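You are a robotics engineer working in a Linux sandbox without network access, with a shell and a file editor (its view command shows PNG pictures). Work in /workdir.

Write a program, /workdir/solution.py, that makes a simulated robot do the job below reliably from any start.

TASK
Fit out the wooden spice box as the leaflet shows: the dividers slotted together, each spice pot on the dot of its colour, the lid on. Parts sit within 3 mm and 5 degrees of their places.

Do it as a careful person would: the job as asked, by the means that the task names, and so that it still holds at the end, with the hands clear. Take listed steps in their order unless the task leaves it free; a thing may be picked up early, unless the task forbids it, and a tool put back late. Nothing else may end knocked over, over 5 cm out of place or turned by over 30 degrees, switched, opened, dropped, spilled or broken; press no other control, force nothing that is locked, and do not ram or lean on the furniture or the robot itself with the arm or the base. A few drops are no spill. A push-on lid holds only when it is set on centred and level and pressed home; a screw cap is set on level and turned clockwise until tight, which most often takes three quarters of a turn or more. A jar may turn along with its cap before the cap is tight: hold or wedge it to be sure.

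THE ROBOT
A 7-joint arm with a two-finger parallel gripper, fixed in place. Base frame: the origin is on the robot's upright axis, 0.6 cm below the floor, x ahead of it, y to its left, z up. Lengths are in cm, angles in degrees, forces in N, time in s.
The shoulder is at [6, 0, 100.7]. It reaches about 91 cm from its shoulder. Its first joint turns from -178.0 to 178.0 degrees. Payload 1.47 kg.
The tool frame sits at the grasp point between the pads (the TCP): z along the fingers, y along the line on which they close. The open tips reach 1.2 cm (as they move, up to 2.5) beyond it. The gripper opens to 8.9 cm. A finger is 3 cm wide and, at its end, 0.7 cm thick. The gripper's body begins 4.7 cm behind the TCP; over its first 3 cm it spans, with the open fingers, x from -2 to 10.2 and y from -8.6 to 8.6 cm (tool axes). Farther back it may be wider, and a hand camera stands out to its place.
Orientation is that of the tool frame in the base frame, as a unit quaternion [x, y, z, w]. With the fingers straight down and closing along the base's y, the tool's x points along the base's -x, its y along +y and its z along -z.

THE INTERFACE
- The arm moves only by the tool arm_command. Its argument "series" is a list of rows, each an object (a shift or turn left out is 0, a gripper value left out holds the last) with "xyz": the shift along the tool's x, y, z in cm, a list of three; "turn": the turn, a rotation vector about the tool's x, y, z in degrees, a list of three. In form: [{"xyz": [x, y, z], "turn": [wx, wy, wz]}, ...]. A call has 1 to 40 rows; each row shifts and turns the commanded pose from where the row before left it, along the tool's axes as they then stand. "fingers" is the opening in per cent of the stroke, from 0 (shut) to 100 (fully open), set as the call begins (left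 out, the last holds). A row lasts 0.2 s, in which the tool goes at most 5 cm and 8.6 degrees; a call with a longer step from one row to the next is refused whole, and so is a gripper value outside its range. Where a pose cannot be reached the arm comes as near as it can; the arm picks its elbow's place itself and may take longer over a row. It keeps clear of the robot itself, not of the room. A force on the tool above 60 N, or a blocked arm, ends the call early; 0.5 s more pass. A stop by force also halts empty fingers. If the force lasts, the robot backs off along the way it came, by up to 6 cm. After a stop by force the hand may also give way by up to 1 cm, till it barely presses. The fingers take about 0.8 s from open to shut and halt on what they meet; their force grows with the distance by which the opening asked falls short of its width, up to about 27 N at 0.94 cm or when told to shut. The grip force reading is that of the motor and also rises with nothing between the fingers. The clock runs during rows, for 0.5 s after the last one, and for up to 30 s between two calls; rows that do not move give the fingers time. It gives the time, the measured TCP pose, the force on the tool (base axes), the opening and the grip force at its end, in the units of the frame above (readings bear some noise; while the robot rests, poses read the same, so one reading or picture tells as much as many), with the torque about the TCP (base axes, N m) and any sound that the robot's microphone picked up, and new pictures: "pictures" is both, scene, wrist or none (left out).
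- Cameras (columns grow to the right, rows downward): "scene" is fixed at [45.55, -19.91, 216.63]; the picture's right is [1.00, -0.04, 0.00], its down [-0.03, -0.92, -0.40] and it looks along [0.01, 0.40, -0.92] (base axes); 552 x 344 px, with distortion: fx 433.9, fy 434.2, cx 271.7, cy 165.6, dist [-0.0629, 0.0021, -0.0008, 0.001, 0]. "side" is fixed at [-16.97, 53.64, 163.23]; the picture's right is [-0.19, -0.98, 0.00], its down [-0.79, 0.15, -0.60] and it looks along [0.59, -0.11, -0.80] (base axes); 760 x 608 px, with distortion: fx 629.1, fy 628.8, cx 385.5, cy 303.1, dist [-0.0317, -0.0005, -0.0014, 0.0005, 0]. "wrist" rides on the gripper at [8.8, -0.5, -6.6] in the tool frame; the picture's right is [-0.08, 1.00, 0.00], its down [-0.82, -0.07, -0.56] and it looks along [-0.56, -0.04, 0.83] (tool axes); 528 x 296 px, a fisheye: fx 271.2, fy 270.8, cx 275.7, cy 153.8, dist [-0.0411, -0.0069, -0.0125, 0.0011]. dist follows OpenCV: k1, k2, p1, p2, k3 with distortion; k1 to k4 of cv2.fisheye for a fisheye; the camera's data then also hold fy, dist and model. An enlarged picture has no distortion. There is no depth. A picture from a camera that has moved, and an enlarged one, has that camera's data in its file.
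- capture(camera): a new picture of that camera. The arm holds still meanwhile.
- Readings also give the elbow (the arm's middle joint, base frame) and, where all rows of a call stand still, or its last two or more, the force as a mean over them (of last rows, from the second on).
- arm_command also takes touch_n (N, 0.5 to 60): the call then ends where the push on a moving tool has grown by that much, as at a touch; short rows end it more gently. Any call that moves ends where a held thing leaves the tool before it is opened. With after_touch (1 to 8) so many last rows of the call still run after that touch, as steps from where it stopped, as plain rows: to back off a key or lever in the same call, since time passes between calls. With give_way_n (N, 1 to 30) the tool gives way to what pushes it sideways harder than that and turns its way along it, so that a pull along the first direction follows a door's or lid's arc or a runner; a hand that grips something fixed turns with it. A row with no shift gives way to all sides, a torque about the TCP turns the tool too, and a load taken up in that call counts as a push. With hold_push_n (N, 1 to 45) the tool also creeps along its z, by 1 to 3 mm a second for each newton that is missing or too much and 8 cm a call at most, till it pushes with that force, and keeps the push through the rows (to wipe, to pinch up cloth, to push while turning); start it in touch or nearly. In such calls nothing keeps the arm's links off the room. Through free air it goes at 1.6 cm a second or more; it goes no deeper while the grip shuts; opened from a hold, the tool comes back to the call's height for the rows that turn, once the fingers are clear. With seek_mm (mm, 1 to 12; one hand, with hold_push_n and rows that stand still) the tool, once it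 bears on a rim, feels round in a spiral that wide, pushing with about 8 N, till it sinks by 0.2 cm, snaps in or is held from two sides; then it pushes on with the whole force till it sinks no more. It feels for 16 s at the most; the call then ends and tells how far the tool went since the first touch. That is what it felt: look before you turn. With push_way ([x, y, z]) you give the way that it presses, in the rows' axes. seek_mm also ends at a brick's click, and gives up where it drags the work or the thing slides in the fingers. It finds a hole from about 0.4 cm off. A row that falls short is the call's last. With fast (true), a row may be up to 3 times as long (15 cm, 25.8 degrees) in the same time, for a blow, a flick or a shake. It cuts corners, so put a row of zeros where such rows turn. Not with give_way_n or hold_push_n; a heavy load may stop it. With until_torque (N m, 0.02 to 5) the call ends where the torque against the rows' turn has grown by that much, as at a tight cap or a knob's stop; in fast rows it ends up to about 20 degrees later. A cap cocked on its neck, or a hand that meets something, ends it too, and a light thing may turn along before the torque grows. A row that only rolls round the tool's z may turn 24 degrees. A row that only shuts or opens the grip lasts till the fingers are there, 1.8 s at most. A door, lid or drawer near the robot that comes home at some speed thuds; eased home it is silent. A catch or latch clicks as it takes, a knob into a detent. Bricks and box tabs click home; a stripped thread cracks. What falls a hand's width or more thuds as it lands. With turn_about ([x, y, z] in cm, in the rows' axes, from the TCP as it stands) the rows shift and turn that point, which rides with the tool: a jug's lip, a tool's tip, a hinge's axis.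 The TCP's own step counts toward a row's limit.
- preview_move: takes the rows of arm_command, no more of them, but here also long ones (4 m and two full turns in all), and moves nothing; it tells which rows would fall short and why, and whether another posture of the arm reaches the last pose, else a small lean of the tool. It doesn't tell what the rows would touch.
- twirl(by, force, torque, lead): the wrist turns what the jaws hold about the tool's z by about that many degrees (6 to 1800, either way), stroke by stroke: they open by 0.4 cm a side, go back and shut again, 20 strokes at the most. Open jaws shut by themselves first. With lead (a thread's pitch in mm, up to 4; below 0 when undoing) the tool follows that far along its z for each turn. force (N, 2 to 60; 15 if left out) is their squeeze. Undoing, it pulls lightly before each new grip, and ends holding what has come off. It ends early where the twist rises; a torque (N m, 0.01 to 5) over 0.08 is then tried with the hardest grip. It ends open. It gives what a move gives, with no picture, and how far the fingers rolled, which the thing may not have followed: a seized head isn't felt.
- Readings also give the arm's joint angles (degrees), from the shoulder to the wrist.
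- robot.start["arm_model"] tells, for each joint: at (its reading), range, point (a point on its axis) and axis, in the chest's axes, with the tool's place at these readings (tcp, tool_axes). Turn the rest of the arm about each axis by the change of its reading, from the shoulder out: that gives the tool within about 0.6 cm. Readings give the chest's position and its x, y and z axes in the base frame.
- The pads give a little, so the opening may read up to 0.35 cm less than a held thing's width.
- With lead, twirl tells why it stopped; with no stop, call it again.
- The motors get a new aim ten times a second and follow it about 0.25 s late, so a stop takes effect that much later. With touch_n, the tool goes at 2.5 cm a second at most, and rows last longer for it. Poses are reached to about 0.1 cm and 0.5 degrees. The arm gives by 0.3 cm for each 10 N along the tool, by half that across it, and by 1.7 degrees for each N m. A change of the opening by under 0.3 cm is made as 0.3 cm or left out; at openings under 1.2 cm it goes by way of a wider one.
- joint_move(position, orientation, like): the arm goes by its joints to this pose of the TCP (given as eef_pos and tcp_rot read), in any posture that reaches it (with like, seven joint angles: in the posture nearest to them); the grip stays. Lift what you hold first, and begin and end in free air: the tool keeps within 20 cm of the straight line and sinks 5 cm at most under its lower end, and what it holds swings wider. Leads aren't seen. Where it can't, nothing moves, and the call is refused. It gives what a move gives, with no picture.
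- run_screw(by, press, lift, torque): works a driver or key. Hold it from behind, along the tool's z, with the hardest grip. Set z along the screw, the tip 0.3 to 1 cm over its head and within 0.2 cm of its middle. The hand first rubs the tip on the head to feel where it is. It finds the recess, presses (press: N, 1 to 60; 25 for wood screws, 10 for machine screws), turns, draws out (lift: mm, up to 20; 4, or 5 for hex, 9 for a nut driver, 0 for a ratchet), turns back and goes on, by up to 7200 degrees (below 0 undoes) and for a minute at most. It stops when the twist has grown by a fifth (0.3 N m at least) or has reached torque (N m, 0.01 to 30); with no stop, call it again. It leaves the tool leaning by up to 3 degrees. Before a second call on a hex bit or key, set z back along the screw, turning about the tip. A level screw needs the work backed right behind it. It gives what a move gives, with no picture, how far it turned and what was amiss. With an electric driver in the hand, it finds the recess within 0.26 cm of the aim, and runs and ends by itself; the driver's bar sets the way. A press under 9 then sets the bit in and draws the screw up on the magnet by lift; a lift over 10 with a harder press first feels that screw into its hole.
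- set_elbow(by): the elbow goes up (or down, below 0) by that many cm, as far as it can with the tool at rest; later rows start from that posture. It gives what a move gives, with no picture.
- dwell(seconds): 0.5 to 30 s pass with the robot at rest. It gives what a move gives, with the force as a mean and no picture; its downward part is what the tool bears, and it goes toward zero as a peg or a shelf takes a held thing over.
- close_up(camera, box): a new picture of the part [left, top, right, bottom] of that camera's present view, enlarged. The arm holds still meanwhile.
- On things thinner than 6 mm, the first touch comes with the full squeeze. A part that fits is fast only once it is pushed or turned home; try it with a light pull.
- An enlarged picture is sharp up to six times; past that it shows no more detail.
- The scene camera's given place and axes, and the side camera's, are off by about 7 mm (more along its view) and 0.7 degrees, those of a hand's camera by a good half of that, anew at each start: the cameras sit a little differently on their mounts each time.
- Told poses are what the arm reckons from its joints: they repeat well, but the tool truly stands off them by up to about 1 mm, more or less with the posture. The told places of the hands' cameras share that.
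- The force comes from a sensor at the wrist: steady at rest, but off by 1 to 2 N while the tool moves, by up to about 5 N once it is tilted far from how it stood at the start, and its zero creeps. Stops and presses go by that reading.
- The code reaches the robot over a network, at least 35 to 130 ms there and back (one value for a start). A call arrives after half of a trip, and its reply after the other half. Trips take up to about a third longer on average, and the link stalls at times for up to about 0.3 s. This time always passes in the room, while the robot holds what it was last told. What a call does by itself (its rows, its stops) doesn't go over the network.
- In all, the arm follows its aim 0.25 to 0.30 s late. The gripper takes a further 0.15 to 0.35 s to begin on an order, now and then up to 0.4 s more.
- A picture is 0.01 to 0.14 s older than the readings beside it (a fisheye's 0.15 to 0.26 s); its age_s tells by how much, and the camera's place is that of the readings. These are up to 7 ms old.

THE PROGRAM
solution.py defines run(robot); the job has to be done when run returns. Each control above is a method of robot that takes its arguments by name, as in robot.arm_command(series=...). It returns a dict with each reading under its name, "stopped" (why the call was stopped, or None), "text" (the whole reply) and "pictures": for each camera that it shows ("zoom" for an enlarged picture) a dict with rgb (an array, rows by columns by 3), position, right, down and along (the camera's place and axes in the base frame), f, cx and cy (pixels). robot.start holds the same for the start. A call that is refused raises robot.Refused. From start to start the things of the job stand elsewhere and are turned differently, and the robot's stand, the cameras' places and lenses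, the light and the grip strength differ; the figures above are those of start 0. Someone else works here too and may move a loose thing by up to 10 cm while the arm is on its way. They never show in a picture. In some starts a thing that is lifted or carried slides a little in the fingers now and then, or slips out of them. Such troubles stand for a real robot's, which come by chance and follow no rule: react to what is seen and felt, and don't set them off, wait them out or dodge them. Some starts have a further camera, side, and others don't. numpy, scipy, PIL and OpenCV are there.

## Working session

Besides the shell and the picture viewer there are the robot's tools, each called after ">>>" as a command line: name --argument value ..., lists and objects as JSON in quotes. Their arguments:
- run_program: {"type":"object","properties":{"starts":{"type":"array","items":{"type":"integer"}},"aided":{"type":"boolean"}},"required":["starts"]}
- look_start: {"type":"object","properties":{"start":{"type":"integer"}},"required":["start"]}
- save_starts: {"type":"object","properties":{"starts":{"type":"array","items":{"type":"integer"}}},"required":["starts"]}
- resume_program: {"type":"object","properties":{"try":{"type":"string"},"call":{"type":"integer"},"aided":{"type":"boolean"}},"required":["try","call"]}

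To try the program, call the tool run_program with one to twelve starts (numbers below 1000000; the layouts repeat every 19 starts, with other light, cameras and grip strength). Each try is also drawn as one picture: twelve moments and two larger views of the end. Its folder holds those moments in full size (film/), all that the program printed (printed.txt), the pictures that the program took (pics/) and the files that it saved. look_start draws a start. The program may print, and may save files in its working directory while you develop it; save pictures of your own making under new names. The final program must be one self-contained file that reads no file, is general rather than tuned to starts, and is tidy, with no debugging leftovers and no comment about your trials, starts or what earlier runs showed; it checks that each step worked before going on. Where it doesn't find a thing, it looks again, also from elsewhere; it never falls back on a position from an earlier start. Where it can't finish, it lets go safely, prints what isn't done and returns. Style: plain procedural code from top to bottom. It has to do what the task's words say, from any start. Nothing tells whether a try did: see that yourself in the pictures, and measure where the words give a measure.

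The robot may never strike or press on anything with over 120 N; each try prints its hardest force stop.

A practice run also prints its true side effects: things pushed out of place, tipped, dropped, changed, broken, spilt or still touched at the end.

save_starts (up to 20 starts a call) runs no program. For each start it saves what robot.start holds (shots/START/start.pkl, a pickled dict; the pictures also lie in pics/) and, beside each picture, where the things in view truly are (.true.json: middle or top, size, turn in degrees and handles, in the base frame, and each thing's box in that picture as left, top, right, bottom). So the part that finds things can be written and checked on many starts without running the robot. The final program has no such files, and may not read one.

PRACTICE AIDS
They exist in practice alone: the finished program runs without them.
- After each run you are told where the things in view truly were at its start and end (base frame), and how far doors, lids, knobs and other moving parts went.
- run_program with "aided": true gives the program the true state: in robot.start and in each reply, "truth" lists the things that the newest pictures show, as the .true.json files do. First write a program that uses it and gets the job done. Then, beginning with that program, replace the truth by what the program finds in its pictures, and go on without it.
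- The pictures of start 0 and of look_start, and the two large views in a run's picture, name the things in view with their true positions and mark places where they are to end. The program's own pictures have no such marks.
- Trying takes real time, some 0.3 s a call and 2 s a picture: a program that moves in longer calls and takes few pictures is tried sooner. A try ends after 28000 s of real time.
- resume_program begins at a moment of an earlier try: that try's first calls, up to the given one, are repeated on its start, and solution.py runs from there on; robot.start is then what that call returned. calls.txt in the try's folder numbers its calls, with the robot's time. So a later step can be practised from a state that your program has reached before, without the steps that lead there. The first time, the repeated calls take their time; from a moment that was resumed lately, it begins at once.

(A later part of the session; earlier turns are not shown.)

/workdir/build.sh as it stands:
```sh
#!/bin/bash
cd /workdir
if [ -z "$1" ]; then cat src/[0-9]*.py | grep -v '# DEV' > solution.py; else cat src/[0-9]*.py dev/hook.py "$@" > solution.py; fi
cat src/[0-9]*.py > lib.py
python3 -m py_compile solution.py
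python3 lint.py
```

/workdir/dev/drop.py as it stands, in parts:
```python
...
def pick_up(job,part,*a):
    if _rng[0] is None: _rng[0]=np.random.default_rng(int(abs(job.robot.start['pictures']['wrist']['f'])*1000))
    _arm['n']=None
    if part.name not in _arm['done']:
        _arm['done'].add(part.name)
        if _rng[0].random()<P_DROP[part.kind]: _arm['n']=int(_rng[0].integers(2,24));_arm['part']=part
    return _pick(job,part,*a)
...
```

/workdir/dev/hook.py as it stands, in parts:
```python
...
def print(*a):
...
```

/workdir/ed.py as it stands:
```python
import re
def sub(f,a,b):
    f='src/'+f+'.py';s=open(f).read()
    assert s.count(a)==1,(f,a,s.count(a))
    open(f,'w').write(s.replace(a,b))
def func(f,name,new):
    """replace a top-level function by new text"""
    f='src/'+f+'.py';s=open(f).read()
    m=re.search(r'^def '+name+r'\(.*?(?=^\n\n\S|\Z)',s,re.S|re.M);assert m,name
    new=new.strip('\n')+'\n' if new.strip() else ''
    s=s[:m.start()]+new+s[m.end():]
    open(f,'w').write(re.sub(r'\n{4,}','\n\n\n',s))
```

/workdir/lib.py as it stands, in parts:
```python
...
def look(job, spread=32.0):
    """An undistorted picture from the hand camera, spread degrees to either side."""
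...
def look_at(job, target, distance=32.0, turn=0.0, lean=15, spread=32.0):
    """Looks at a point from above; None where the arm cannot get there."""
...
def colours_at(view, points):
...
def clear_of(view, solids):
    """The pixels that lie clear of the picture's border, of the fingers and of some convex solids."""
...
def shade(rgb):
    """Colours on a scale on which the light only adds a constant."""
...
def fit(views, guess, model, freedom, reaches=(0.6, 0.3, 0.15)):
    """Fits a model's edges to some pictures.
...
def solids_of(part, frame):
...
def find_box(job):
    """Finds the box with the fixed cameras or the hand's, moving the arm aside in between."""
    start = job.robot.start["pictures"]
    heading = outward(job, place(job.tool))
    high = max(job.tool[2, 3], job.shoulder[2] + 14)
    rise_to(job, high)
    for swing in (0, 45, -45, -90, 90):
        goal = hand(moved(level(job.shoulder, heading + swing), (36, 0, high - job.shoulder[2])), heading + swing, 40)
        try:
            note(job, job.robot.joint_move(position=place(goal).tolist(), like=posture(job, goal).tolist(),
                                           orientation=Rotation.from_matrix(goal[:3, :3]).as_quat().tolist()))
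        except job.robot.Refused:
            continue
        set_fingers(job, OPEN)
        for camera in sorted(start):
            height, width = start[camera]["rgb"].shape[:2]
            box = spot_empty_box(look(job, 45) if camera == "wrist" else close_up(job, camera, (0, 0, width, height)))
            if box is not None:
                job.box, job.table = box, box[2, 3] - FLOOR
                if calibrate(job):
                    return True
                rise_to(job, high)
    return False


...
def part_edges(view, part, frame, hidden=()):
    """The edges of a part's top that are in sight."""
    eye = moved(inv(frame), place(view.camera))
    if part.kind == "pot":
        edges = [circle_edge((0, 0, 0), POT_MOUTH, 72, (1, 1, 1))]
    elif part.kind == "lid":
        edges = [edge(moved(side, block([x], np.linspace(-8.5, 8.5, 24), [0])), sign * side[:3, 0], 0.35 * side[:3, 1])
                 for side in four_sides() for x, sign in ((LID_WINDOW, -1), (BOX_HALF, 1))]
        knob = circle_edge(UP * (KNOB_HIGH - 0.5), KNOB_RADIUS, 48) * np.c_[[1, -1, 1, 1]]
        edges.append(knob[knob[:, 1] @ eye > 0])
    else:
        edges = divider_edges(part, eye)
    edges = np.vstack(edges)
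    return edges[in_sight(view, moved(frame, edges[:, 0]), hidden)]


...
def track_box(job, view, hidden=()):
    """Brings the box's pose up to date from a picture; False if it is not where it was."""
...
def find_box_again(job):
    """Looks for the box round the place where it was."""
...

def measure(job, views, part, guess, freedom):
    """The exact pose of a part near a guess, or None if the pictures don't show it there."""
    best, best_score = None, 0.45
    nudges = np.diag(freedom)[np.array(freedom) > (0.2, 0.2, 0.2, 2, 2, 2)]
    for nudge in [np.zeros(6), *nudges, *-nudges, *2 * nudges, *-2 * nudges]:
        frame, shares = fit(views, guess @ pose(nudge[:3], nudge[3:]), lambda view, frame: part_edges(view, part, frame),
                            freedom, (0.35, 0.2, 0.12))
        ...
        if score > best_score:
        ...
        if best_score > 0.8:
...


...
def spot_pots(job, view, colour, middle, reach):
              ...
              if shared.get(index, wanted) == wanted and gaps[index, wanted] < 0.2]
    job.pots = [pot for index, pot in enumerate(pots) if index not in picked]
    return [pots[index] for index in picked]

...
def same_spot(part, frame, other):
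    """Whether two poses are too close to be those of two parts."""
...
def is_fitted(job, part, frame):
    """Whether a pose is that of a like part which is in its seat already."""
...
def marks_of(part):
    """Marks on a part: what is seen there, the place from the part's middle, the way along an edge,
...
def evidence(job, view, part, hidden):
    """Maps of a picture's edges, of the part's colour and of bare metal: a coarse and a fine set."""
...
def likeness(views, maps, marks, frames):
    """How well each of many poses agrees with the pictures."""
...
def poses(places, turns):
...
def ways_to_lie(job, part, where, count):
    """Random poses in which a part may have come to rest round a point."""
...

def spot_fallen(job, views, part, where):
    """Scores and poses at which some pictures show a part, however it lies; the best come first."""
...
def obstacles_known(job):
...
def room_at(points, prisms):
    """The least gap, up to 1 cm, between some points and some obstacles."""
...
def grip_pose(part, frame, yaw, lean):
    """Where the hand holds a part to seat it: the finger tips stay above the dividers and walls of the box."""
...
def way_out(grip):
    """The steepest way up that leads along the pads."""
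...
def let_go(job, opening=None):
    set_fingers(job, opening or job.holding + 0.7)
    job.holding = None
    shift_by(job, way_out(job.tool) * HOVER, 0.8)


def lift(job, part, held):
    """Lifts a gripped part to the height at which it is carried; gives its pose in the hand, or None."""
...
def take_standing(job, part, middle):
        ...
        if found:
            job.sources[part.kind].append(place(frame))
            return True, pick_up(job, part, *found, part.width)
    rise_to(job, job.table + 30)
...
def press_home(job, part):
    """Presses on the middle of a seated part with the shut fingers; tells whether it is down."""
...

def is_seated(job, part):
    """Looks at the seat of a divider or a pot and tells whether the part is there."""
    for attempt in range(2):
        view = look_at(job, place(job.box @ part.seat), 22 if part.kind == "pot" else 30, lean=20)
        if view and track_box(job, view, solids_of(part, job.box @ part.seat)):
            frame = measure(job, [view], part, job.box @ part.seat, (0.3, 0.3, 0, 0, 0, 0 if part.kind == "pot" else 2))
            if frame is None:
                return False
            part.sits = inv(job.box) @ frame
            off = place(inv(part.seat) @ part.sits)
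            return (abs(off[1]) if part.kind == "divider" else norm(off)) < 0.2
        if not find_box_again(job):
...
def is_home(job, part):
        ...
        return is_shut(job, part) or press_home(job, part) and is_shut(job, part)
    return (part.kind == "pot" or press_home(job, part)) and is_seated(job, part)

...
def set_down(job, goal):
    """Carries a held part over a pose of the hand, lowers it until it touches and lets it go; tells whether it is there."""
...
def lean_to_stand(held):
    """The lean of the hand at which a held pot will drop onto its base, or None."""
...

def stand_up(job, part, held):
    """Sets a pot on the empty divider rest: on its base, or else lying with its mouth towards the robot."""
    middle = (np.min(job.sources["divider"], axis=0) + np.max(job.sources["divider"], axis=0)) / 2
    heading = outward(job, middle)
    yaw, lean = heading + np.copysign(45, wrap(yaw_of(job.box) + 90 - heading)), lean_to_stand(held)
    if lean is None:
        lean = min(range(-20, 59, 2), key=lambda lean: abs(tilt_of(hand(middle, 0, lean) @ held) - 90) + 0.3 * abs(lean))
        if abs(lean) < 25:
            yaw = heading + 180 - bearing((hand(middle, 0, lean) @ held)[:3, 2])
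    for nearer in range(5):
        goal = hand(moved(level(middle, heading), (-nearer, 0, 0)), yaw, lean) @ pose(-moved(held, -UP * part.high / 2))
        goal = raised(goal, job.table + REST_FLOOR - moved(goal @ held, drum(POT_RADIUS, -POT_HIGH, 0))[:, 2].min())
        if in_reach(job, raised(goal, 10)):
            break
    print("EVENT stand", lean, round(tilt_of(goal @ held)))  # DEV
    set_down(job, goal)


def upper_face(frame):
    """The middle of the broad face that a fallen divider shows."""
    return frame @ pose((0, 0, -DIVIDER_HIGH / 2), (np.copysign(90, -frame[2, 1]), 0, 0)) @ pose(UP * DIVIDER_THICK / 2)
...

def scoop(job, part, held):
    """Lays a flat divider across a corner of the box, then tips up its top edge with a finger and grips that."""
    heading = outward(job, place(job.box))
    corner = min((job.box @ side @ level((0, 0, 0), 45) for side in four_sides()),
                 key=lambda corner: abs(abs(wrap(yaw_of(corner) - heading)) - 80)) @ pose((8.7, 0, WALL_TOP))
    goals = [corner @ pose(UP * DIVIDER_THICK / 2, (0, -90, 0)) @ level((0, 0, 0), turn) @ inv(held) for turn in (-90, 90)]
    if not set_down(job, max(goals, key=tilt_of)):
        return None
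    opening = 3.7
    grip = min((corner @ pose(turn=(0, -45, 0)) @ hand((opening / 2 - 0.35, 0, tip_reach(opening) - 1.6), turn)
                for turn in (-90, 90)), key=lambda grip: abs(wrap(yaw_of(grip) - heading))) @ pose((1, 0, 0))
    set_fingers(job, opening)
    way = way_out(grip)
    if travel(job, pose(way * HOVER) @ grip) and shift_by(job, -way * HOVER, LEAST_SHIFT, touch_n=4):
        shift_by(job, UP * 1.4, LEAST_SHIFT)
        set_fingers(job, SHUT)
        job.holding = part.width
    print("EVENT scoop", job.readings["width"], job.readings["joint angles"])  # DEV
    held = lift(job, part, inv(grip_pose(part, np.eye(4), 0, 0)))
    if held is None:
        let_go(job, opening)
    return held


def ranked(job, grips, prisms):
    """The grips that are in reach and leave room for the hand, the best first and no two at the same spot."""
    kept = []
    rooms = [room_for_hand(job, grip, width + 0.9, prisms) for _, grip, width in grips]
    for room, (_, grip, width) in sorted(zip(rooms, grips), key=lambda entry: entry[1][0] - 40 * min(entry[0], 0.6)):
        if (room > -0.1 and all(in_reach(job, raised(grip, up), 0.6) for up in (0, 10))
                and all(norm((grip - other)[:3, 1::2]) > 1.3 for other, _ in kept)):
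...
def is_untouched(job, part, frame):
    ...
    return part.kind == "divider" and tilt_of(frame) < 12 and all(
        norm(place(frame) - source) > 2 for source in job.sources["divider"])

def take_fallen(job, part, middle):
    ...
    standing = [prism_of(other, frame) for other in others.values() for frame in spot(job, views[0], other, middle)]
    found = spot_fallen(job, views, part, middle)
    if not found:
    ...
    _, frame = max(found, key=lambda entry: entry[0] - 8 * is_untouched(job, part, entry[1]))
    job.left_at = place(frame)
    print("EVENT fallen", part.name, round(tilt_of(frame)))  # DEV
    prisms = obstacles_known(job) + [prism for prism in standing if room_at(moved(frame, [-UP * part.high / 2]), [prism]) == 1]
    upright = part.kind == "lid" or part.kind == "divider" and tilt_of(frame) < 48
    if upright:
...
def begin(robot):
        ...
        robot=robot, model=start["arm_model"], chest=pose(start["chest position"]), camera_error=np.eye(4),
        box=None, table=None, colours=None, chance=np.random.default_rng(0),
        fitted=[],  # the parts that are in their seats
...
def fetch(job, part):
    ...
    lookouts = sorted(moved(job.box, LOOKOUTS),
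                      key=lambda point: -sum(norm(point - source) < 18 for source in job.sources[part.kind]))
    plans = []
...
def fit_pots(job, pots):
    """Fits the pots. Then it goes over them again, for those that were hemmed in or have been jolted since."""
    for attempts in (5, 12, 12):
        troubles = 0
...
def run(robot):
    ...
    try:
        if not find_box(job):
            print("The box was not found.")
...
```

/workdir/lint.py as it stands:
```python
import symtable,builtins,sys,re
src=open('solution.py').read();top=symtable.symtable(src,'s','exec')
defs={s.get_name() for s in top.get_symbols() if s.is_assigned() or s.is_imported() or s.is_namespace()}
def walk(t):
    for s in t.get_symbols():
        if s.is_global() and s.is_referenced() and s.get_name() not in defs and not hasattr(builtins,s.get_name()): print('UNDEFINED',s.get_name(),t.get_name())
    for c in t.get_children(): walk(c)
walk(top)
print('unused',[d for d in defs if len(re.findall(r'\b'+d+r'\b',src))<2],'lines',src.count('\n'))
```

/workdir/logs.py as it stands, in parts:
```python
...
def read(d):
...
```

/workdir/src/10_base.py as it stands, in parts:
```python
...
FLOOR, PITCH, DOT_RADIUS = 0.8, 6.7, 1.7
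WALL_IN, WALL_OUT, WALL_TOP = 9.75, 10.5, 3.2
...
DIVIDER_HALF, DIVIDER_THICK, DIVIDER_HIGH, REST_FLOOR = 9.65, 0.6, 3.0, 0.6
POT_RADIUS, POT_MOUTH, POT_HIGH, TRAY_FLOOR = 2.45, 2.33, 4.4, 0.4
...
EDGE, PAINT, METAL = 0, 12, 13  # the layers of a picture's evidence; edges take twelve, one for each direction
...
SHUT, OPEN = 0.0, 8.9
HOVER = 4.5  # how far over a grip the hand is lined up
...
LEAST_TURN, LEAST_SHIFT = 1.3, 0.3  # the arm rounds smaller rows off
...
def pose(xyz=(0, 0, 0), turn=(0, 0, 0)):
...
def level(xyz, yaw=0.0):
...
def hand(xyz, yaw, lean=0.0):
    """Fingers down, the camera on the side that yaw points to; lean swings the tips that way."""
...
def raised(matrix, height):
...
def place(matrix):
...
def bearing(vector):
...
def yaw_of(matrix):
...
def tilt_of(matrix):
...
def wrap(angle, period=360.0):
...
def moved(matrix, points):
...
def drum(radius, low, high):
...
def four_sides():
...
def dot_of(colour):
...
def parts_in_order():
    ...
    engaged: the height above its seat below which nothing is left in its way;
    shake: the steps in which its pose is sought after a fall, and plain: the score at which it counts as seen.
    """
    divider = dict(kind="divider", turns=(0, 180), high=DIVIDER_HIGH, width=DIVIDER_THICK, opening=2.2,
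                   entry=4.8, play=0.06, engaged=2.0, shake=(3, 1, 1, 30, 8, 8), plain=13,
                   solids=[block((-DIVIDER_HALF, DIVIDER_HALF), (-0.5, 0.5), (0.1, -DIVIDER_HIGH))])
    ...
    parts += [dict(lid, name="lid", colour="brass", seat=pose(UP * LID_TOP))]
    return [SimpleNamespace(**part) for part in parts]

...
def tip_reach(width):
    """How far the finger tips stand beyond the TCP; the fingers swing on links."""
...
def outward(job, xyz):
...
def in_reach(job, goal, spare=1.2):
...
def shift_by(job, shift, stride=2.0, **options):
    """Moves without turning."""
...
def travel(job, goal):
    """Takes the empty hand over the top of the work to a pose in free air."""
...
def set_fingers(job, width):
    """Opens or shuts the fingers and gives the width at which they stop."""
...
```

View /workdir/pics/m.png

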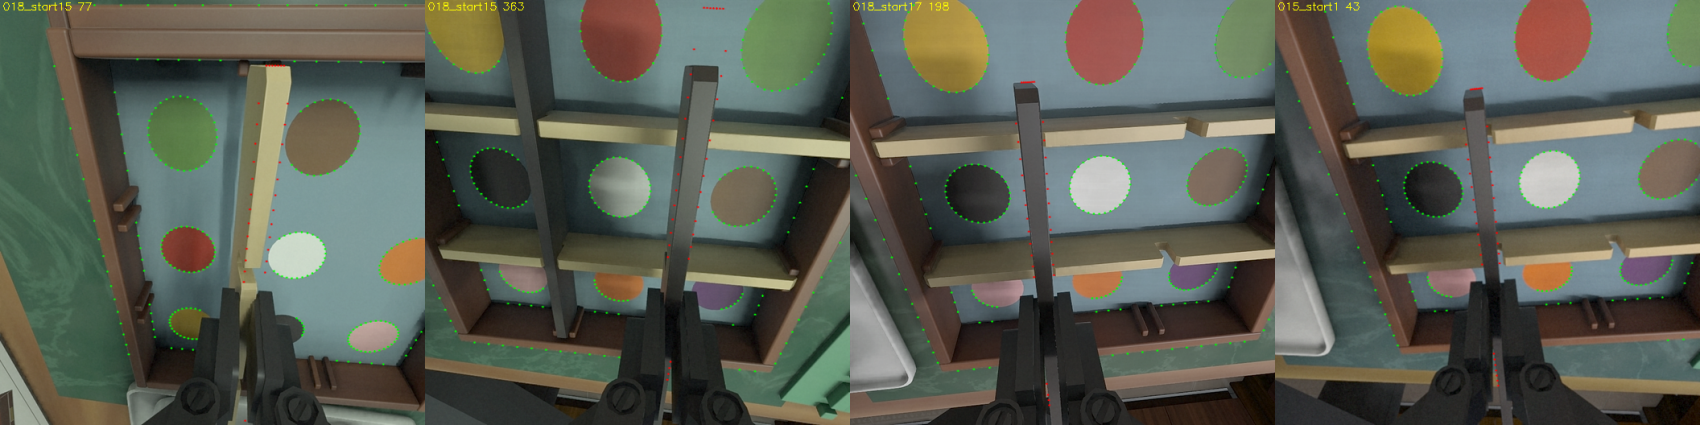

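```bash
cd /workdir && cat > /tmp/e.py <<'EOF'
from ed import *
# ---- box watching
sub('40_parts','''def measure(job, views, part, guess, freedom):
    """The exact pose of a part near a guess, or None if the pictures don't show it there."""
    best, best_score = None, 0.45
''','''def watch_box(job, part):
    """Takes a picture of the whole box, following it if it has been moved; False if it can't be found."""
    for attempt in range(3):
        view = look_at(job, place(job.box), 36, lean=20)
        if view and track_box(job, view, solids_of(part, job.box @ part.seat)):
            job.overview = view
            return True
        if not find_box_again(job):
            break
    return False


def measure(views, part, guess, freedom, least=0.45):
    """The exact pose of a part near a guess, or None if the pictures show less than a share of its edges there."""
    best, best_score = None, least
''')
import glob
for f in glob.glob('src/*.py'):
    s=open(f).read();open(f,'w').write(s.replace('measure(job, ','measure('))
func('50_handle','is_seated','''
def is_seated(job, part):
    """Whether the last picture of the box shows a divider or a pot in its seat."""
    turning, least = (0, 0.7) if part.kind == "pot" else (2, 0.45)
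    frame = measure([job.overview], part, job.box @ part.seat, (0.3, 0.3, 0, 0, 0, turning), least)
    if frame is None:
        return False
    part.sits = inv(job.box) @ frame
    off = place(inv(part.seat) @ part.sits)
    return (abs(off[1]) if part.kind == "divider" else norm(off)) < 0.2
''')
sub('50_handle','''press_home(job, part)) and is_seated(job, part)''','''press_home(job, part)) and watch_box(job, part) and is_seated(job, part)''')
sub('50_handle','''            job.sources[part.kind].append(place(frame))
''','''            job.sources[part.kind].append(found[0])
            part.stood, part.pictures = solids_of(part, found[0]), [view, job.overview]
''')
sub('10_base','''    return [SimpleNamespace(**part) for part in parts]''','''    return [SimpleNamespace(**part, stood=[], pictures=[], laid=None, sits=None) for part in parts]''')
sub('10_base','''at which it counts as seen.
''','''at which it counts as seen.
    Filled in later are stood and pictures: the room that it took up and the scene before it was taken;
    laid: its pose when it was last put aside; sits: its pose in the box as measured.
''')
# ---- change detection
func('45_fallen','shaken','''
def changes_since(job, part):
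    """Takes again the pictures from before a part was taken, as maps: 1 where something is new, -1 where not."""
    changes = []
    for old in part.pictures:
        if travel(job, old.tool):
            new = look(job)
            spots = np.dstack(np.meshgrid(*map(np.arange, old.rgb.shape[1::-1])))
            points = moved(old.camera, 37 * np.dstack([(spots - old.middle) / old.f, np.ones(spots.shape[:2])]))
            gap = norm(cv2.GaussianBlur(shade(colours_at(new, points)) - shade(old.rgb), (0, 0), 2), axis=-1)
            gap = cv2.blur(np.minimum(gap / 0.08, 2) - 1, (9, 9)) * clear_of(old, [*part.stood, *new.fingers])
            changes.append(SimpleNamespace(**{**vars(old), "rgb": np.dstack([gap] * 3)}))
    return changes


def novelty(changes, marks, frames):
    """How far each of many poses lies where something is new, from -1 to 1."""
    points = 0.7 * marks[1][::len(marks[1]) // 13] @ frames[:, :3, :3].transpose(0, 2, 1) + frames[:, None, :3, 3]
    return np.clip(sum(colours_at(change, points)[..., 0].mean(axis=1) for change in changes), -1, 1)


def shaken(job, part, frame, size, rate):
    """Improves a pose by trying small changes, and the part turned over; gives the score and the pose."""
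    for _ in range(3):
        shakes = job.chance.normal(0, size, (100, 6)) * (job.chance.random((100, 6)) < 0.5) * part.shake
        shakes[:2] = 0
        shakes[1, 3] = 0 if part.kind == "lid" else 180
        batch = frame @ poses(shakes[:, :3], Rotation.from_rotvec(shakes[:, 3:], degrees=True))
        scores = rate(batch)
        frame = batch[scores.argmax()]
    return scores.max(), frame
''')
func('45_fallen','spot_fallen','''
def spot_fallen(job, views, changes, part, where):
    """Scores and poses at which some pictures show a part, however it lies; the best come first."""
    def rate(frames, maps, marks):
        return likeness(views, maps, marks, frames) + 5 * novelty(changes, marks, frames) * len(marks[0]) / count

    hidden = [moved(pot, drum(POT_RADIUS + 0.25, -0.4, 0)) for pot in job.pots]
    if part.kind == "pot":
        hidden.append(moved(job.box, dot_of(part.colour) + drum(DOT_RADIUS + 0.2, 0, 0)))
    coarse, fine = zip(*(evidence(job, view, part, hidden) for view in views))
    marks, to_top = marks_of(part), pose(UP * part.high / 2)
    count = len(marks[0])
    chosen = job.chance.permutation(count)[:55]
    frames = []
    for _ in range(250):
        batch = ways_to_lie(job, part, where, 2000)
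        batch = batch[np.argsort(-rate(batch, coarse, [column[chosen] for column in marks]))[:100]]
        frames += list(batch[np.argsort(-rate(batch, coarse, marks))[:2]])
    for size, maps, kept in ((0.5, coarse, 120), (0.3, coarse, 60), (0.2, fine, 30), (0.1, fine, 15), (0.05, fine, 8)):
        found = [shaken(job, part, frame, size, lambda batch: rate(batch, maps, marks)) for frame in frames]
        scores, frames = [], []
        for score, frame in sorted(found, key=lambda entry: -entry[0]):
            known = any(norm((frame - other)[:3, 2:] * (2, 1)) < 0.7 for other in frames)
            crowded = sum(same_spot(part, frame, other) for other in frames) >= kept // 5
            if len(frames) < kept and not (known or crowded or is_fitted(job, part, frame @ to_top)):
                scores.append(score)
                frames.append(frame)
    paints = likeness(views, fine, [column[marks[0] == PAINT] for column in marks], np.array(frames))
    print("  fallen", *[f"{s:.1f}/{p:.1f}/{n:.1f}t{tilt_of(f):.0f}" for s, p, n, f in zip(scores, paints, novelty(changes, marks, np.array(frames)) + 0 * paints, frames)][:4])  # DEV
    return [(score, frame @ to_top) for score, paint, frame in zip(scores, paints, frames)
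            if score > part.plain and (paint > 0.8 or part.kind == "pot" and tilt_of(frame) > 50)]


def right_way_round(views, pot, frame):
    """Checks which end of a pot is its mouth: that may be hidden, and white spice looks much like the bare base."""
    ways = sorted((frame, frame @ pose(-UP * POT_HIGH, (180, 0, 0))), key=tilt_of)
    if tilt_of(ways[0]) < 55 and pot.colour == "white":
        _, shares = fit(views, ways[0], lambda view, frame: part_edges(view, pot, frame), (0.2, 0.2, 0.2, 3, 3, 0),
                        (0.35, 0.2, 0.12))
        return ways[0] if shares.max() > 0.78 else ways[1]
    if tilt_of(ways[0]) > 55 and pot.laid is not None and abs(frame[:3, 2] @ pot.laid[:3, 2]) > 0.7:
        return max(ways, key=lambda way: way[:3, 2] @ pot.laid[:3, 2])
    return frame
''')
sub('10_base','plain=7','plain=8.5')
sub('40_parts','''    job.pots = [pot for index, pot in enumerate(pots) if index not in picked]
''','''    job.pots = [pots[index] for index, name in shared.items() if name != wanted and gaps[index, name] < 0.15]
''')
# ---- recovery
func('60_recover','stand_up','''
def stand_up(job, part, held):
    """Sets a pot on the empty divider rest: on its base, or else lying where the combs keep it from rolling off."""
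    slots = [place(source) for source in job.sources["divider"]]
    middle = (np.min(slots, axis=0) + np.max(slots, axis=0)) / 2
    heading = outward(job, middle)
    away = heading + wrap(yaw_of(job.sources["divider"][-1]) + 90 - heading, 180)
    yaw, lean = heading + np.copysign(45, wrap(yaw_of(job.box) + 90 - heading)), lean_to_stand(held)
    if lean is None:
        lean = min(range(-20, 59, 2), key=lambda lean: abs(tilt_of(hand(middle, 0, lean) @ held) - 90) + 0.3 * abs(lean))
        mouth = bearing((hand(middle, 0, lean) @ held)[:3, 2])
        yaw = away + 180 - mouth if abs(lean) < 25 else yaw + wrap(away - mouth - yaw, 180)
    for nearer in range(5):
        goal = hand(moved(level(middle, heading), (-nearer, 0, 0)), yaw, lean) @ pose(-moved(held, -UP * part.high / 2))
        goal = raised(goal, job.table + REST_FLOOR - moved(goal @ held, drum(POT_RADIUS, -POT_HIGH, 0))[:, 2].min())
        if in_reach(job, raised(goal, 10)):
            break
    print("EVENT stand", lean, round(tilt_of(goal @ held)))  # DEV
    part.laid = goal @ held if set_down(job, goal) else None
''')
func('60_recover','scoop','''
def scoop(job, part, held):
    """Lays a flat divider across a corner of the box, then tips up its top edge with a finger and grips that."""
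    def laying(corner):
        flat = corner @ pose(UP * DIVIDER_THICK / 2, (0, -90, 0))
        return max((flat @ level((0, 0, 0), turn) @ inv(held) for turn in (-90, 90)), key=tilt_of)

    def cost(corner):
        return abs(abs(wrap(yaw_of(corner) - heading)) - 80) - 200 * in_reach(job, raised(laying(corner), 9), 0.6)

    heading, opening = outward(job, place(job.box)), 3.7
    corner = min((job.box @ side @ level((0, 0, 0), 45) @ pose((8.7, 0, WALL_TOP)) for side in four_sides()), key=cost)
    if not set_down(job, laying(corner)):
        return None
    grip = min((corner @ pose(turn=(0, -45, 0)) @ hand((opening / 2 - 0.35, 0, tip_reach(opening) - 1.6), turn)
                for turn in (-90, 90)), key=lambda grip: abs(wrap(yaw_of(grip) - heading)))
    set_fingers(job, opening)
    way = way_out(grip)
    if travel(job, pose(way * HOVER) @ grip):
        shift_by(job, -way * HOVER, LEAST_SHIFT, touch_n=4)
    if norm(place(job.tool) - place(grip)) < 0.5:
        shift_by(job, UP, LEAST_SHIFT)
        set_fingers(job, SHUT)
        job.holding, job.taken_at = part.width, job.tool
    print("EVENT scoop", job.readings["width"])  # DEV
    held = lift(job, part, inv(grip_pose(part, pose((-1, 0, 0)), 0, 0)))
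    if held is None:
        let_go(job, opening)
    return held
''')
sub('60_recover','norm(place(frame) - source) > 2','norm(place(frame) - place(source)) > 2')
sub('60_recover','''    set_fingers(job, OPEN)
    views =''','''    job.searches += 1
    if job.searches > MOST_SEARCHES:
        return False, None
    set_fingers(job, OPEN)
    changes = changes_since(job, part)
    views =''')
sub('60_recover','spot_fallen(job, views, part, middle)','spot_fallen(job, views, changes, part, middle)')
sub('60_recover','''    job.left_at = place(frame)
    print("EVENT fallen"''','''    if part.kind == "pot":
        frame = right_way_round(views, part, frame)
    job.left_at = place(frame)
    print("EVENT fallen"''')
sub('10_base','''
UP = np''','''MOST_SEARCHES = 40  # for fallen parts, before the job is given up

UP = np''')
sub('80_begin','norm(point - source) < 18','norm(point - place(source)) < 18')
sub('80_begin','colours=None, ','colours=None, overview=None, searches=0, ')
sub('80_begin','''        job.holding = None
    return False
''','''        job.holding = None
        watch_box(job, part)
    return False
''')
sub('80_begin','(5, 12, 12)','(8, 8, 8)')
sub('80_begin','if not find_box(job):','if not (find_box(job) and watch_box(job, parts[0])):')
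EOF
PYTHONPATH=. python3 /tmp/e.py; sed -i 's/^P_DROP=.*/P_DROP=dict(divider=.35,pot=.5,lid=.9);MOST_SEARCHES=22/; s/integers(2,24)/integers(7,22)/' dev/drop.py; ./build.sh dev/drop.py; grep -n "job.pots" src/*
```

```text
unused ['_views'] lines 1597
src/40_parts.py:136:    job.pots = [pots[index] for index, name in shared.items() if name != wanted and gaps[index, name] < 0.15]
src/45_fallen.py:132:    hidden = [moved(pot, drum(POT_RADIUS + 0.25, -0.4, 0)) for pot in job.pots]
src/50_handle.py:13:    prisms += [(pot, (0, 0, POT_RADIUS)) for pot in job.pots]
```

```bash
cd /workdir && cat > /tmp/e.py <<'EOF'
from ed import *
sub('40_parts','''    job.pots = [pots[index] for index, name in shared.items() if name != wanted and gaps[index, name] < 0.15]
''','''    job.pots = [pot for index, pot in enumerate(pots) if index not in picked]
''')
sub('45_fallen','''    hidden = [moved(pot, drum(POT_RADIUS + 0.25, -0.4, 0)) for pot in job.pots]
    if part.kind == "pot":
''','''    hidden = []
    if part.kind == "pot":
        hidden += [moved(pot, drum(POT_RADIUS + 0.25, -0.4, 0)) for pot in job.pots if is_mouth(views[:1], part, pot)]
''')
sub('45_fallen','''def spot_fallen(''','''def is_mouth(views, pot, frame):
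    """Whether some pictures show a pot's rim at a pose. By colour, the bare base looks much like white spice."""
    _, shares = fit(views, frame, lambda view, frame: part_edges(view, pot, frame), (0.2, 0.2, 0.2, 3, 3, 0),
                    (0.35, 0.2, 0.12))
    return shares.max() > 0.78


def spot_fallen(''')
func('45_fallen','right_way_round','''
def right_way_round(views, pot, frame):
    """The white pot's pose with the mouth at the right end: by its rim if it stands, else as it was laid down."""
    ways = sorted((frame, frame @ pose(-UP * POT_HIGH, (180, 0, 0))), key=tilt_of)
    if tilt_of(ways[0]) < 55:
        return ways[0] if is_mouth(views, pot, ways[0]) else ways[1]
    return frame if pot.laid is None else max(ways, key=lambda way: way[:3, 2] @ pot.laid[:3, 2])
''')
sub('60_recover','''    if part.kind == "pot":
        frame = right''','''    if part.colour == "white":
        frame = right''')
sub('60_recover','''    prisms = obstacles_known(job) + [prism for prism in standing if room_at(moved(frame, [-UP * part.high / 2]), [prism]) == 1]
''','''    centre = moved(frame, -UP * part.high / 2)
    job.pots = [pot for pot in job.pots if norm((place(pot) - centre)[:2]) > POT_RADIUS]
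    prisms = obstacles_known(job) + [prism for prism in standing if room_at(centre[None], [prism]) == 1]
''')
EOF
PYTHONPATH=. python3 /tmp/e.py; ./build.sh dev/drop.py
```

```text
unused ['_views'] lines 1603
```

>>> run_program --starts '[19,25,27,18]' --aided true

```text
start 19: the program ran to its end; ended at 1714 s after 813 calls; force stops 0; side effects: none; picture: runs/019_start19/film.png
truly, at the start (base frame, cm): wooden spice box middle [53.1, 39.1, 76.6], turned -45.0 degrees; pale divider middle [60.5, 6.8, 76.7], turned 128.0 degrees; dark divider middle [63.2, 8.9, 76.7], turned 128.0 degrees; pale divider middle [68.5, 13.1, 76.7], turned -52.0 degrees; dark divider middle [65.9, 11.0, 76.7], turned -52.0 degrees; yellow spice pot middle [29.9, 56.9, 77.2], turned 14.0 degrees; red spice pot middle [41.7, 55.5, 77.2], turned -169.0 degrees; green spice pot middle [33.7, 62.2, 77.2], turned -30.0 degrees; black spice pot middle [31.7, 41.9, 77.2], turned 106.0 degrees; white spice pot middle [17.1, 53.3, 77.2], turned -47.0 degrees; brown spice pot middle [37.3, 51.3, 77.2], turned 62.0 degrees; pink spice pot middle [24.9, 61.4, 77.2], turned 107.0 degrees; orange spice pot middle [28.2, 67.7, 77.2], turned 132.0 degrees; purple spice pot middle [25.8, 48.8, 77.2], turned 49.0 degrees; spice box lid middle [84.2, 25.5, 77.9], turned -35.0 degrees; white parts tray middle [30.0, 55.8, 75.3], turned -39.0 degrees
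truly, at the end (base frame, cm): wooden spice box middle [53.1, 39.3, 76.6], turned -45.0 degrees; pale divider middle [55.4, 41.6, 76.9], turned 135.0 degrees; dark divider middle [50.6, 41.6, 76.9], turned -135.0 degrees; pale divider middle [50.7, 36.9, 76.9], turned -45.0 degrees; dark divider middle [55.4, 36.9, 76.9], turned 45.0 degrees; yellow spice pot middle [53.2, 48.8, 77.6], turned 9.0 degrees; red spice pot middle [57.9, 44.0, 77.6], turned 22.0 degrees; green spice pot middle [62.5, 39.3, 77.6], turned 14.0 degrees; black spice pot middle [48.3, 44.0, 77.6], turned 168.0 degrees; white spice pot middle [53.0, 39.2, 77.6], turned -25.0 degrees; brown spice pot middle [57.7, 34.5, 77.6], turned 93.0 degrees; pink spice pot middle [43.5, 39.4, 77.6], turned 94.0 degrees; orange spice pot middle [48.3, 34.6, 77.6], turned 41.0 degrees; purple spice pot middle [53.0, 29.8, 77.6], turned 44.0 degrees; spice box lid middle [53.1, 39.3, 80.1], turned -45.0 degrees; white parts tray middle [30.0, 55.8, 75.3], turned -39.0 degrees

start 25: the program ran to its end; ended at 923 s after 496 calls; force stops 0; side effects: none; picture: runs/019_start25/film.png
truly, at the start (base frame, cm): wooden spice box middle [55.3, 21.9, 76.9], turned -49.0 degrees; pale divider middle [60.5, -12.4, 77.0], turned 129.0 degrees; dark divider middle [65.8, -8.1, 77.0], turned 129.0 degrees; pale divider middle [68.4, -6.0, 77.0], turned 129.0 degrees; dark divider middle [63.1, -10.2, 77.0], turned 129.0 degrees; yellow spice pot middle [37.5, 45.3, 77.5], turned 153.0 degrees; red spice pot middle [20.5, 43.2, 77.5], turned -12.0 degrees; green spice pot middle [38.1, 36.1, 77.5], turned -108.0 degrees; black spice pot middle [29.4, 29.5, 77.5], turned 130.0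 degrees; white spice pot middle [44.4, 40.4, 77.5], turned -63.0 degrees; brown spice pot middle [25.7, 36.1, 77.5], turned -42.0 degrees; pink spice pot middle [34.7, 52.0, 77.5], turned 39.0 degrees; orange spice pot middle [31.9, 40.3, 77.5], turned 26.0 degrees; purple spice pot middle [27.3, 48.1, 77.5], turned 130.0 degrees; spice box lid middle [83.5, 4.6, 78.1], turned -37.0 degrees; white parts tray middle [32.9, 40.5, 75.5], turned -51.0 degrees
truly, at the end (base frame, cm): wooden spice box middle [55.3, 21.8, 76.9], turned -49.0 degrees; pale divider middle [52.8, 19.7, 77.2], turned 131.0 degrees; dark divider middle [57.5, 19.3, 77.2], turned -139.0 degrees; pale divider middle [57.9, 24.0, 77.2], turned 131.0 degrees; dark divider middle [53.2, 24.4, 77.2], turned -139.0 degrees; yellow spice pot middle [56.1, 31.2, 77.9], turned -146.0 degrees; red spice pot middle [60.4, 26.2, 77.9], turned 12.0 degrees; green spice pot middle [64.8, 21.2, 77.9], turned -90.0 degrees; black spice pot middle [51.0, 27.0, 77.9], turned 35.0 degrees; white spice pot middle [55.2, 21.9, 77.9], turned -14.0 degrees; brown spice pot middle [59.8, 16.6, 77.9], turned -28.0 degrees; pink spice pot middle [45.8, 22.6, 77.9], turned 84.0 degrees; orange spice pot middle [50.2, 17.4, 77.9], turned 54.0 degrees; purple spice pot middle [54.7, 12.5, 77.9], turned 169.0 degrees; spice box lid middle [55.4, 21.9, 80.3], turned -49.0 degrees; leaflet middle [76.6, 49.1, 88.1], turned -50.0 degrees

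start 27: the program ran to its end; ended at 1364 s after 580 calls; force stops 0; side effects: none; picture: runs/019_start27/film.png
truly, at the start (base frame, cm): wooden spice box middle [63.5, 24.6, 75.6], turned -48.0 degrees; pale divider middle [71.8, -11.2, 75.7], turned 128.0 degrees; dark divider middle [74.5, -9.2, 75.7], turned 128.0 degrees; pale divider middle [77.1, -7.1, 75.7], turned 128.0 degrees; dark divider middle [79.8, -5.0, 75.7], turned 128.0 degrees; yellow spice pot middle [54.5, 45.5, 76.2], turned 51.0 degrees; red spice pot middle [42.5, 57.6, 76.2], turned 155.0 degrees; green spice pot middle [41.4, 31.8, 76.2], turned 174.0 degrees; black spice pot middle [42.4, 43.6, 76.2], turned 83.0 degrees; white spice pot middle [48.9, 51.7, 76.2], turned -17.0 degrees; brown spice pot middle [31.8, 42.7, 76.2], turned 40.0 degrees; pink spice pot middle [37.7, 48.0, 76.2], turned 143.0 degrees; orange spice pot middle [46.8, 38.4, 76.2], turned 71.0 degrees; purple spice pot middle [38.0, 37.2, 76.2], turned -30.0 degrees; spice box lid middle [89.4, 9.5, 76.8], turned -48.0 degrees; white parts tray middle [43.0, 44.5, 74.3], turned -48.0 degrees
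truly, at the end (base frame, cm): wooden spice box middle [64.1, 23.5, 75.6], turned -48.0 degrees; pale divider middle [61.6, 21.3, 75.9], turned 132.0 degrees; dark divider middle [74.4, -9.2, 75.7], turned 128.0 degrees; pale divider middle [66.5, 25.8, 75.9], turned 133.0 degrees; dark divider middle [64.8, 36.1, 77.9], turned 177.0 degrees; yellow spice pot middle [54.5, 45.5, 76.2], turned 51.0 degrees; red spice pot middle [42.5, 57.6, 76.2], turned 155.0 degrees; green spice pot middle [41.4, 31.8, 76.2], turned 174.0 degrees; black spice pot middle [42.4, 43.6, 76.2], turned 83.0 degrees; white spice pot middle [48.9, 51.7, 76.2], turned -17.0 degrees; brown spice pot middle [31.8, 42.7, 76.2], turned 40.0 degrees; pink spice pot middle [37.7, 48.0, 76.2], turned 143.0 degrees; orange spice pot middle [46.8, 38.4, 76.2], turned 71.0 degrees; purple spice pot middle [38.0, 37.2, 76.2], turned -30.0 degrees; spice box lid middle [89.4, 9.5, 76.8], turned -48.0 degrees; white parts tray middle [43.0, 44.5, 74.3], turned -48.0 degrees

start 18: the program ran to its end; ended at 4853 s after 2308 calls; force stops 0; side effects: none; picture: runs/019_start18/film.png
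truly, at the start (base frame, cm): wooden spice box middle [55.2, 31.2, 76.1], turned -45.0 degrees; pale divider middle [65.4, 1.7, 76.2], turned -46.0 degrees; dark divider middle [70.3, 6.5, 76.2], turned -46.0 degrees; pale divider middle [67.9, 4.1, 76.2], turned 134.0 degrees; dark divider middle [63.0, -0.6, 76.2], turned 134.0 degrees; yellow spice pot middle [26.0, 44.2, 76.7], turned 139.0 degrees; red spice pot middle [31.5, 49.9, 76.7], turned 160.0 degrees; green spice pot middle [29.3, 56.5, 76.7], turned -122.0 degrees; black spice pot middle [36.3, 55.9, 76.7], turned 92.0 degrees; white spice pot middle [43.2, 50.6, 76.7], turned 8.0 degrees; brown spice pot middle [36.5, 44.9, 76.7], turned 11.0 degrees; pink spice pot middle [34.4, 63.3, 76.7], turned -97.0 degrees; orange spice pot middle [31.9, 40.8, 76.7], turned -171.0 degrees; purple spice pot middle [20.3, 49.7, 76.7], turned 46.0 degrees; spice box lid middle [83.9, 17.0, 77.4], turned -46.0 degrees; white parts tray middle [32.8, 50.5, 74.8], turned -49.0 degrees
truly, at the end (base frame, cm): wooden spice box middle [55.0, 31.2, 76.1], turned -45.0 degrees; pale divider middle [52.7, 28.9, 76.4], turned -45.0 degrees; dark divider middle [52.6, 33.6, 76.4], turned 45.0 degrees; pale divider middle [57.4, 33.6, 76.4], turned 135.0 degrees; dark divider middle [57.5, 28.9, 76.4], turned -135.0 degrees; yellow spice pot middle [54.9, 40.7, 77.1], turned 163.0 degrees; red spice pot middle [59.7, 35.9, 77.1], turned -163.0 degrees; green spice pot middle [64.5, 31.2, 77.1], turned -80.0 degrees; black spice pot middle [50.2, 36.0, 77.1], turned 114.0 degrees; white spice pot middle [54.9, 31.2, 77.1], turned 70.0 degrees; brown spice pot middle [50.5, 26.2, 77.1], turned -81.0 degrees; pink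 spice pot middle [45.5, 31.1, 77.1], turned -42.0 degrees; orange spice pot middle [32.6, 42.5, 76.7], turned -169.0 degrees; purple spice pot middle [55.1, 21.7, 77.1], turned -30.0 degrees; spice box lid middle [83.9, 17.0, 77.4], turned -46.0 degrees; white parts tray middle [32.8, 50.6, 74.8], turned -49.0 degrees
```

```bash
cd /workdir; python3 score.py 019 | sed "s/', '/; /g; s/ divider//g; s/ pot//g" | cut -c1-1500
```

```text
(no output)
```

```bash
cd /workdir; ls; cat build.sh; wc -l src/*; ls runs 2>/dev/null | tail -20; cat score.py; cat o.sh
```

```text
__pycache__
blk.py
build.sh
cal0.npy
cal0.py
calls.py
cam.py
cases.pkl
cases.py
cols_011.pkl
dev
ed.py
found.pkl
geo.py
kin.py
lib.py
lint.py
logs.py
mont.py
moves.py
o.sh
pics
res.py
runs
score.py
shots
slides.py
solution.py
src
start0
summ.py
t1.py
t10.py
t2.py
t3.py
t4.py
t5.py
t6.py
t7.py
t8.py
t9.py
v1.py
#!/bin/bash
cd /workdir
if [ -z "$1" ]; then cat src/[0-9]*.py | grep -v '# DEV' > solution.py; else cat src/[0-9]*.py dev/hook.py "$@" > solution.py; fi
cat src/[0-9]*.py > lib.py
python3 -m py_compile solution.py
python3 lint.py
  283 src/10_base.py
  199 src/20_see.py
  123 src/30_box.py
  201 src/40_parts.py
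  172 src/45_fallen.py
  270 src/50_handle.py
  184 src/60_recover.py
   96 src/80_begin.py
 1528 total
016_start10
016_start11
016_start12
016_start2
016_start3
016_start4
016_start5
016_start7
016_start9
017_start5
018_start13
018_start14
018_start15
018_start16
018_start17
018_start18
019_start18
019_start19
019_start25
019_start27
import sys,glob,re,numpy as np,logs
from lib import *
for d in sorted(sum([glob.glob(f'runs/{a}_*') for a in sys.argv[1:]],[]),key=lambda d:(d[:8],int(d.split('start')[1]))):
    L=logs.read(d);T=[r['truth'] for _,_,r in L if r.get('truth') and any('wooden' in t['name'] for t in r['truth'])]
    o=open(d+'/out.txt').read();w={}
    if T:
        T=T[-1];b=[t for t in T if 'wooden' in t['name']][0];B=level(np.subtract(b['centre'],(0,0,1.2)),yaw_of(logs.views(d)[max(logs.views(d))][1]['box']))
        for p in parts_in_order():
            c=moved(B@p.seat,(0,0,{'pot':-2.2,'divider':-1.5,'lid':-.35}[p.kind]))
            e=min([norm(c-t['centre']) for t in T if p.kind in t['name'] and (p.colour in t['name'] or p.kind=='lid')]+[99]);w[p.kind]=round(float(max(w.get(p.kind,0),e)),2)
    ev=[];part=''
    for l in o.split('\n'):
        n=l[1:l.find(']')]
        if 'PART' in l: part=' '.join(l.split()[2:-2])
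        if 'left the tool' in l or 'DROP' in l and not any(part+'@' in e and 'drop' in e for e in ev): ev.append(f'drop {part}@{n}')
        if '  down ' in l and float(l.split()[2])>1.3: ev.append(f'block {part}@{n}:{l.split()[2]}')
        if 'REFUSED' in l: ev.append('refused@'+n)
        if 'EVENT' in l: ev.append(l.split('EVENT')[1].strip()+'@'+n)
    print(d[5:],w,'reach',o.count('out of reach'),ev,o.strip().split('\n')[-1][:50])
#!/bin/bash
sed 's/  */ /g; s/\[ /[/g' runs/$1/out.txt | awk -F'[][]' -v a=$2 -v b=$3 '$2>=a && $2<=b' | grep -v -e "${4:-xxxx}" | cut -c1-110
```

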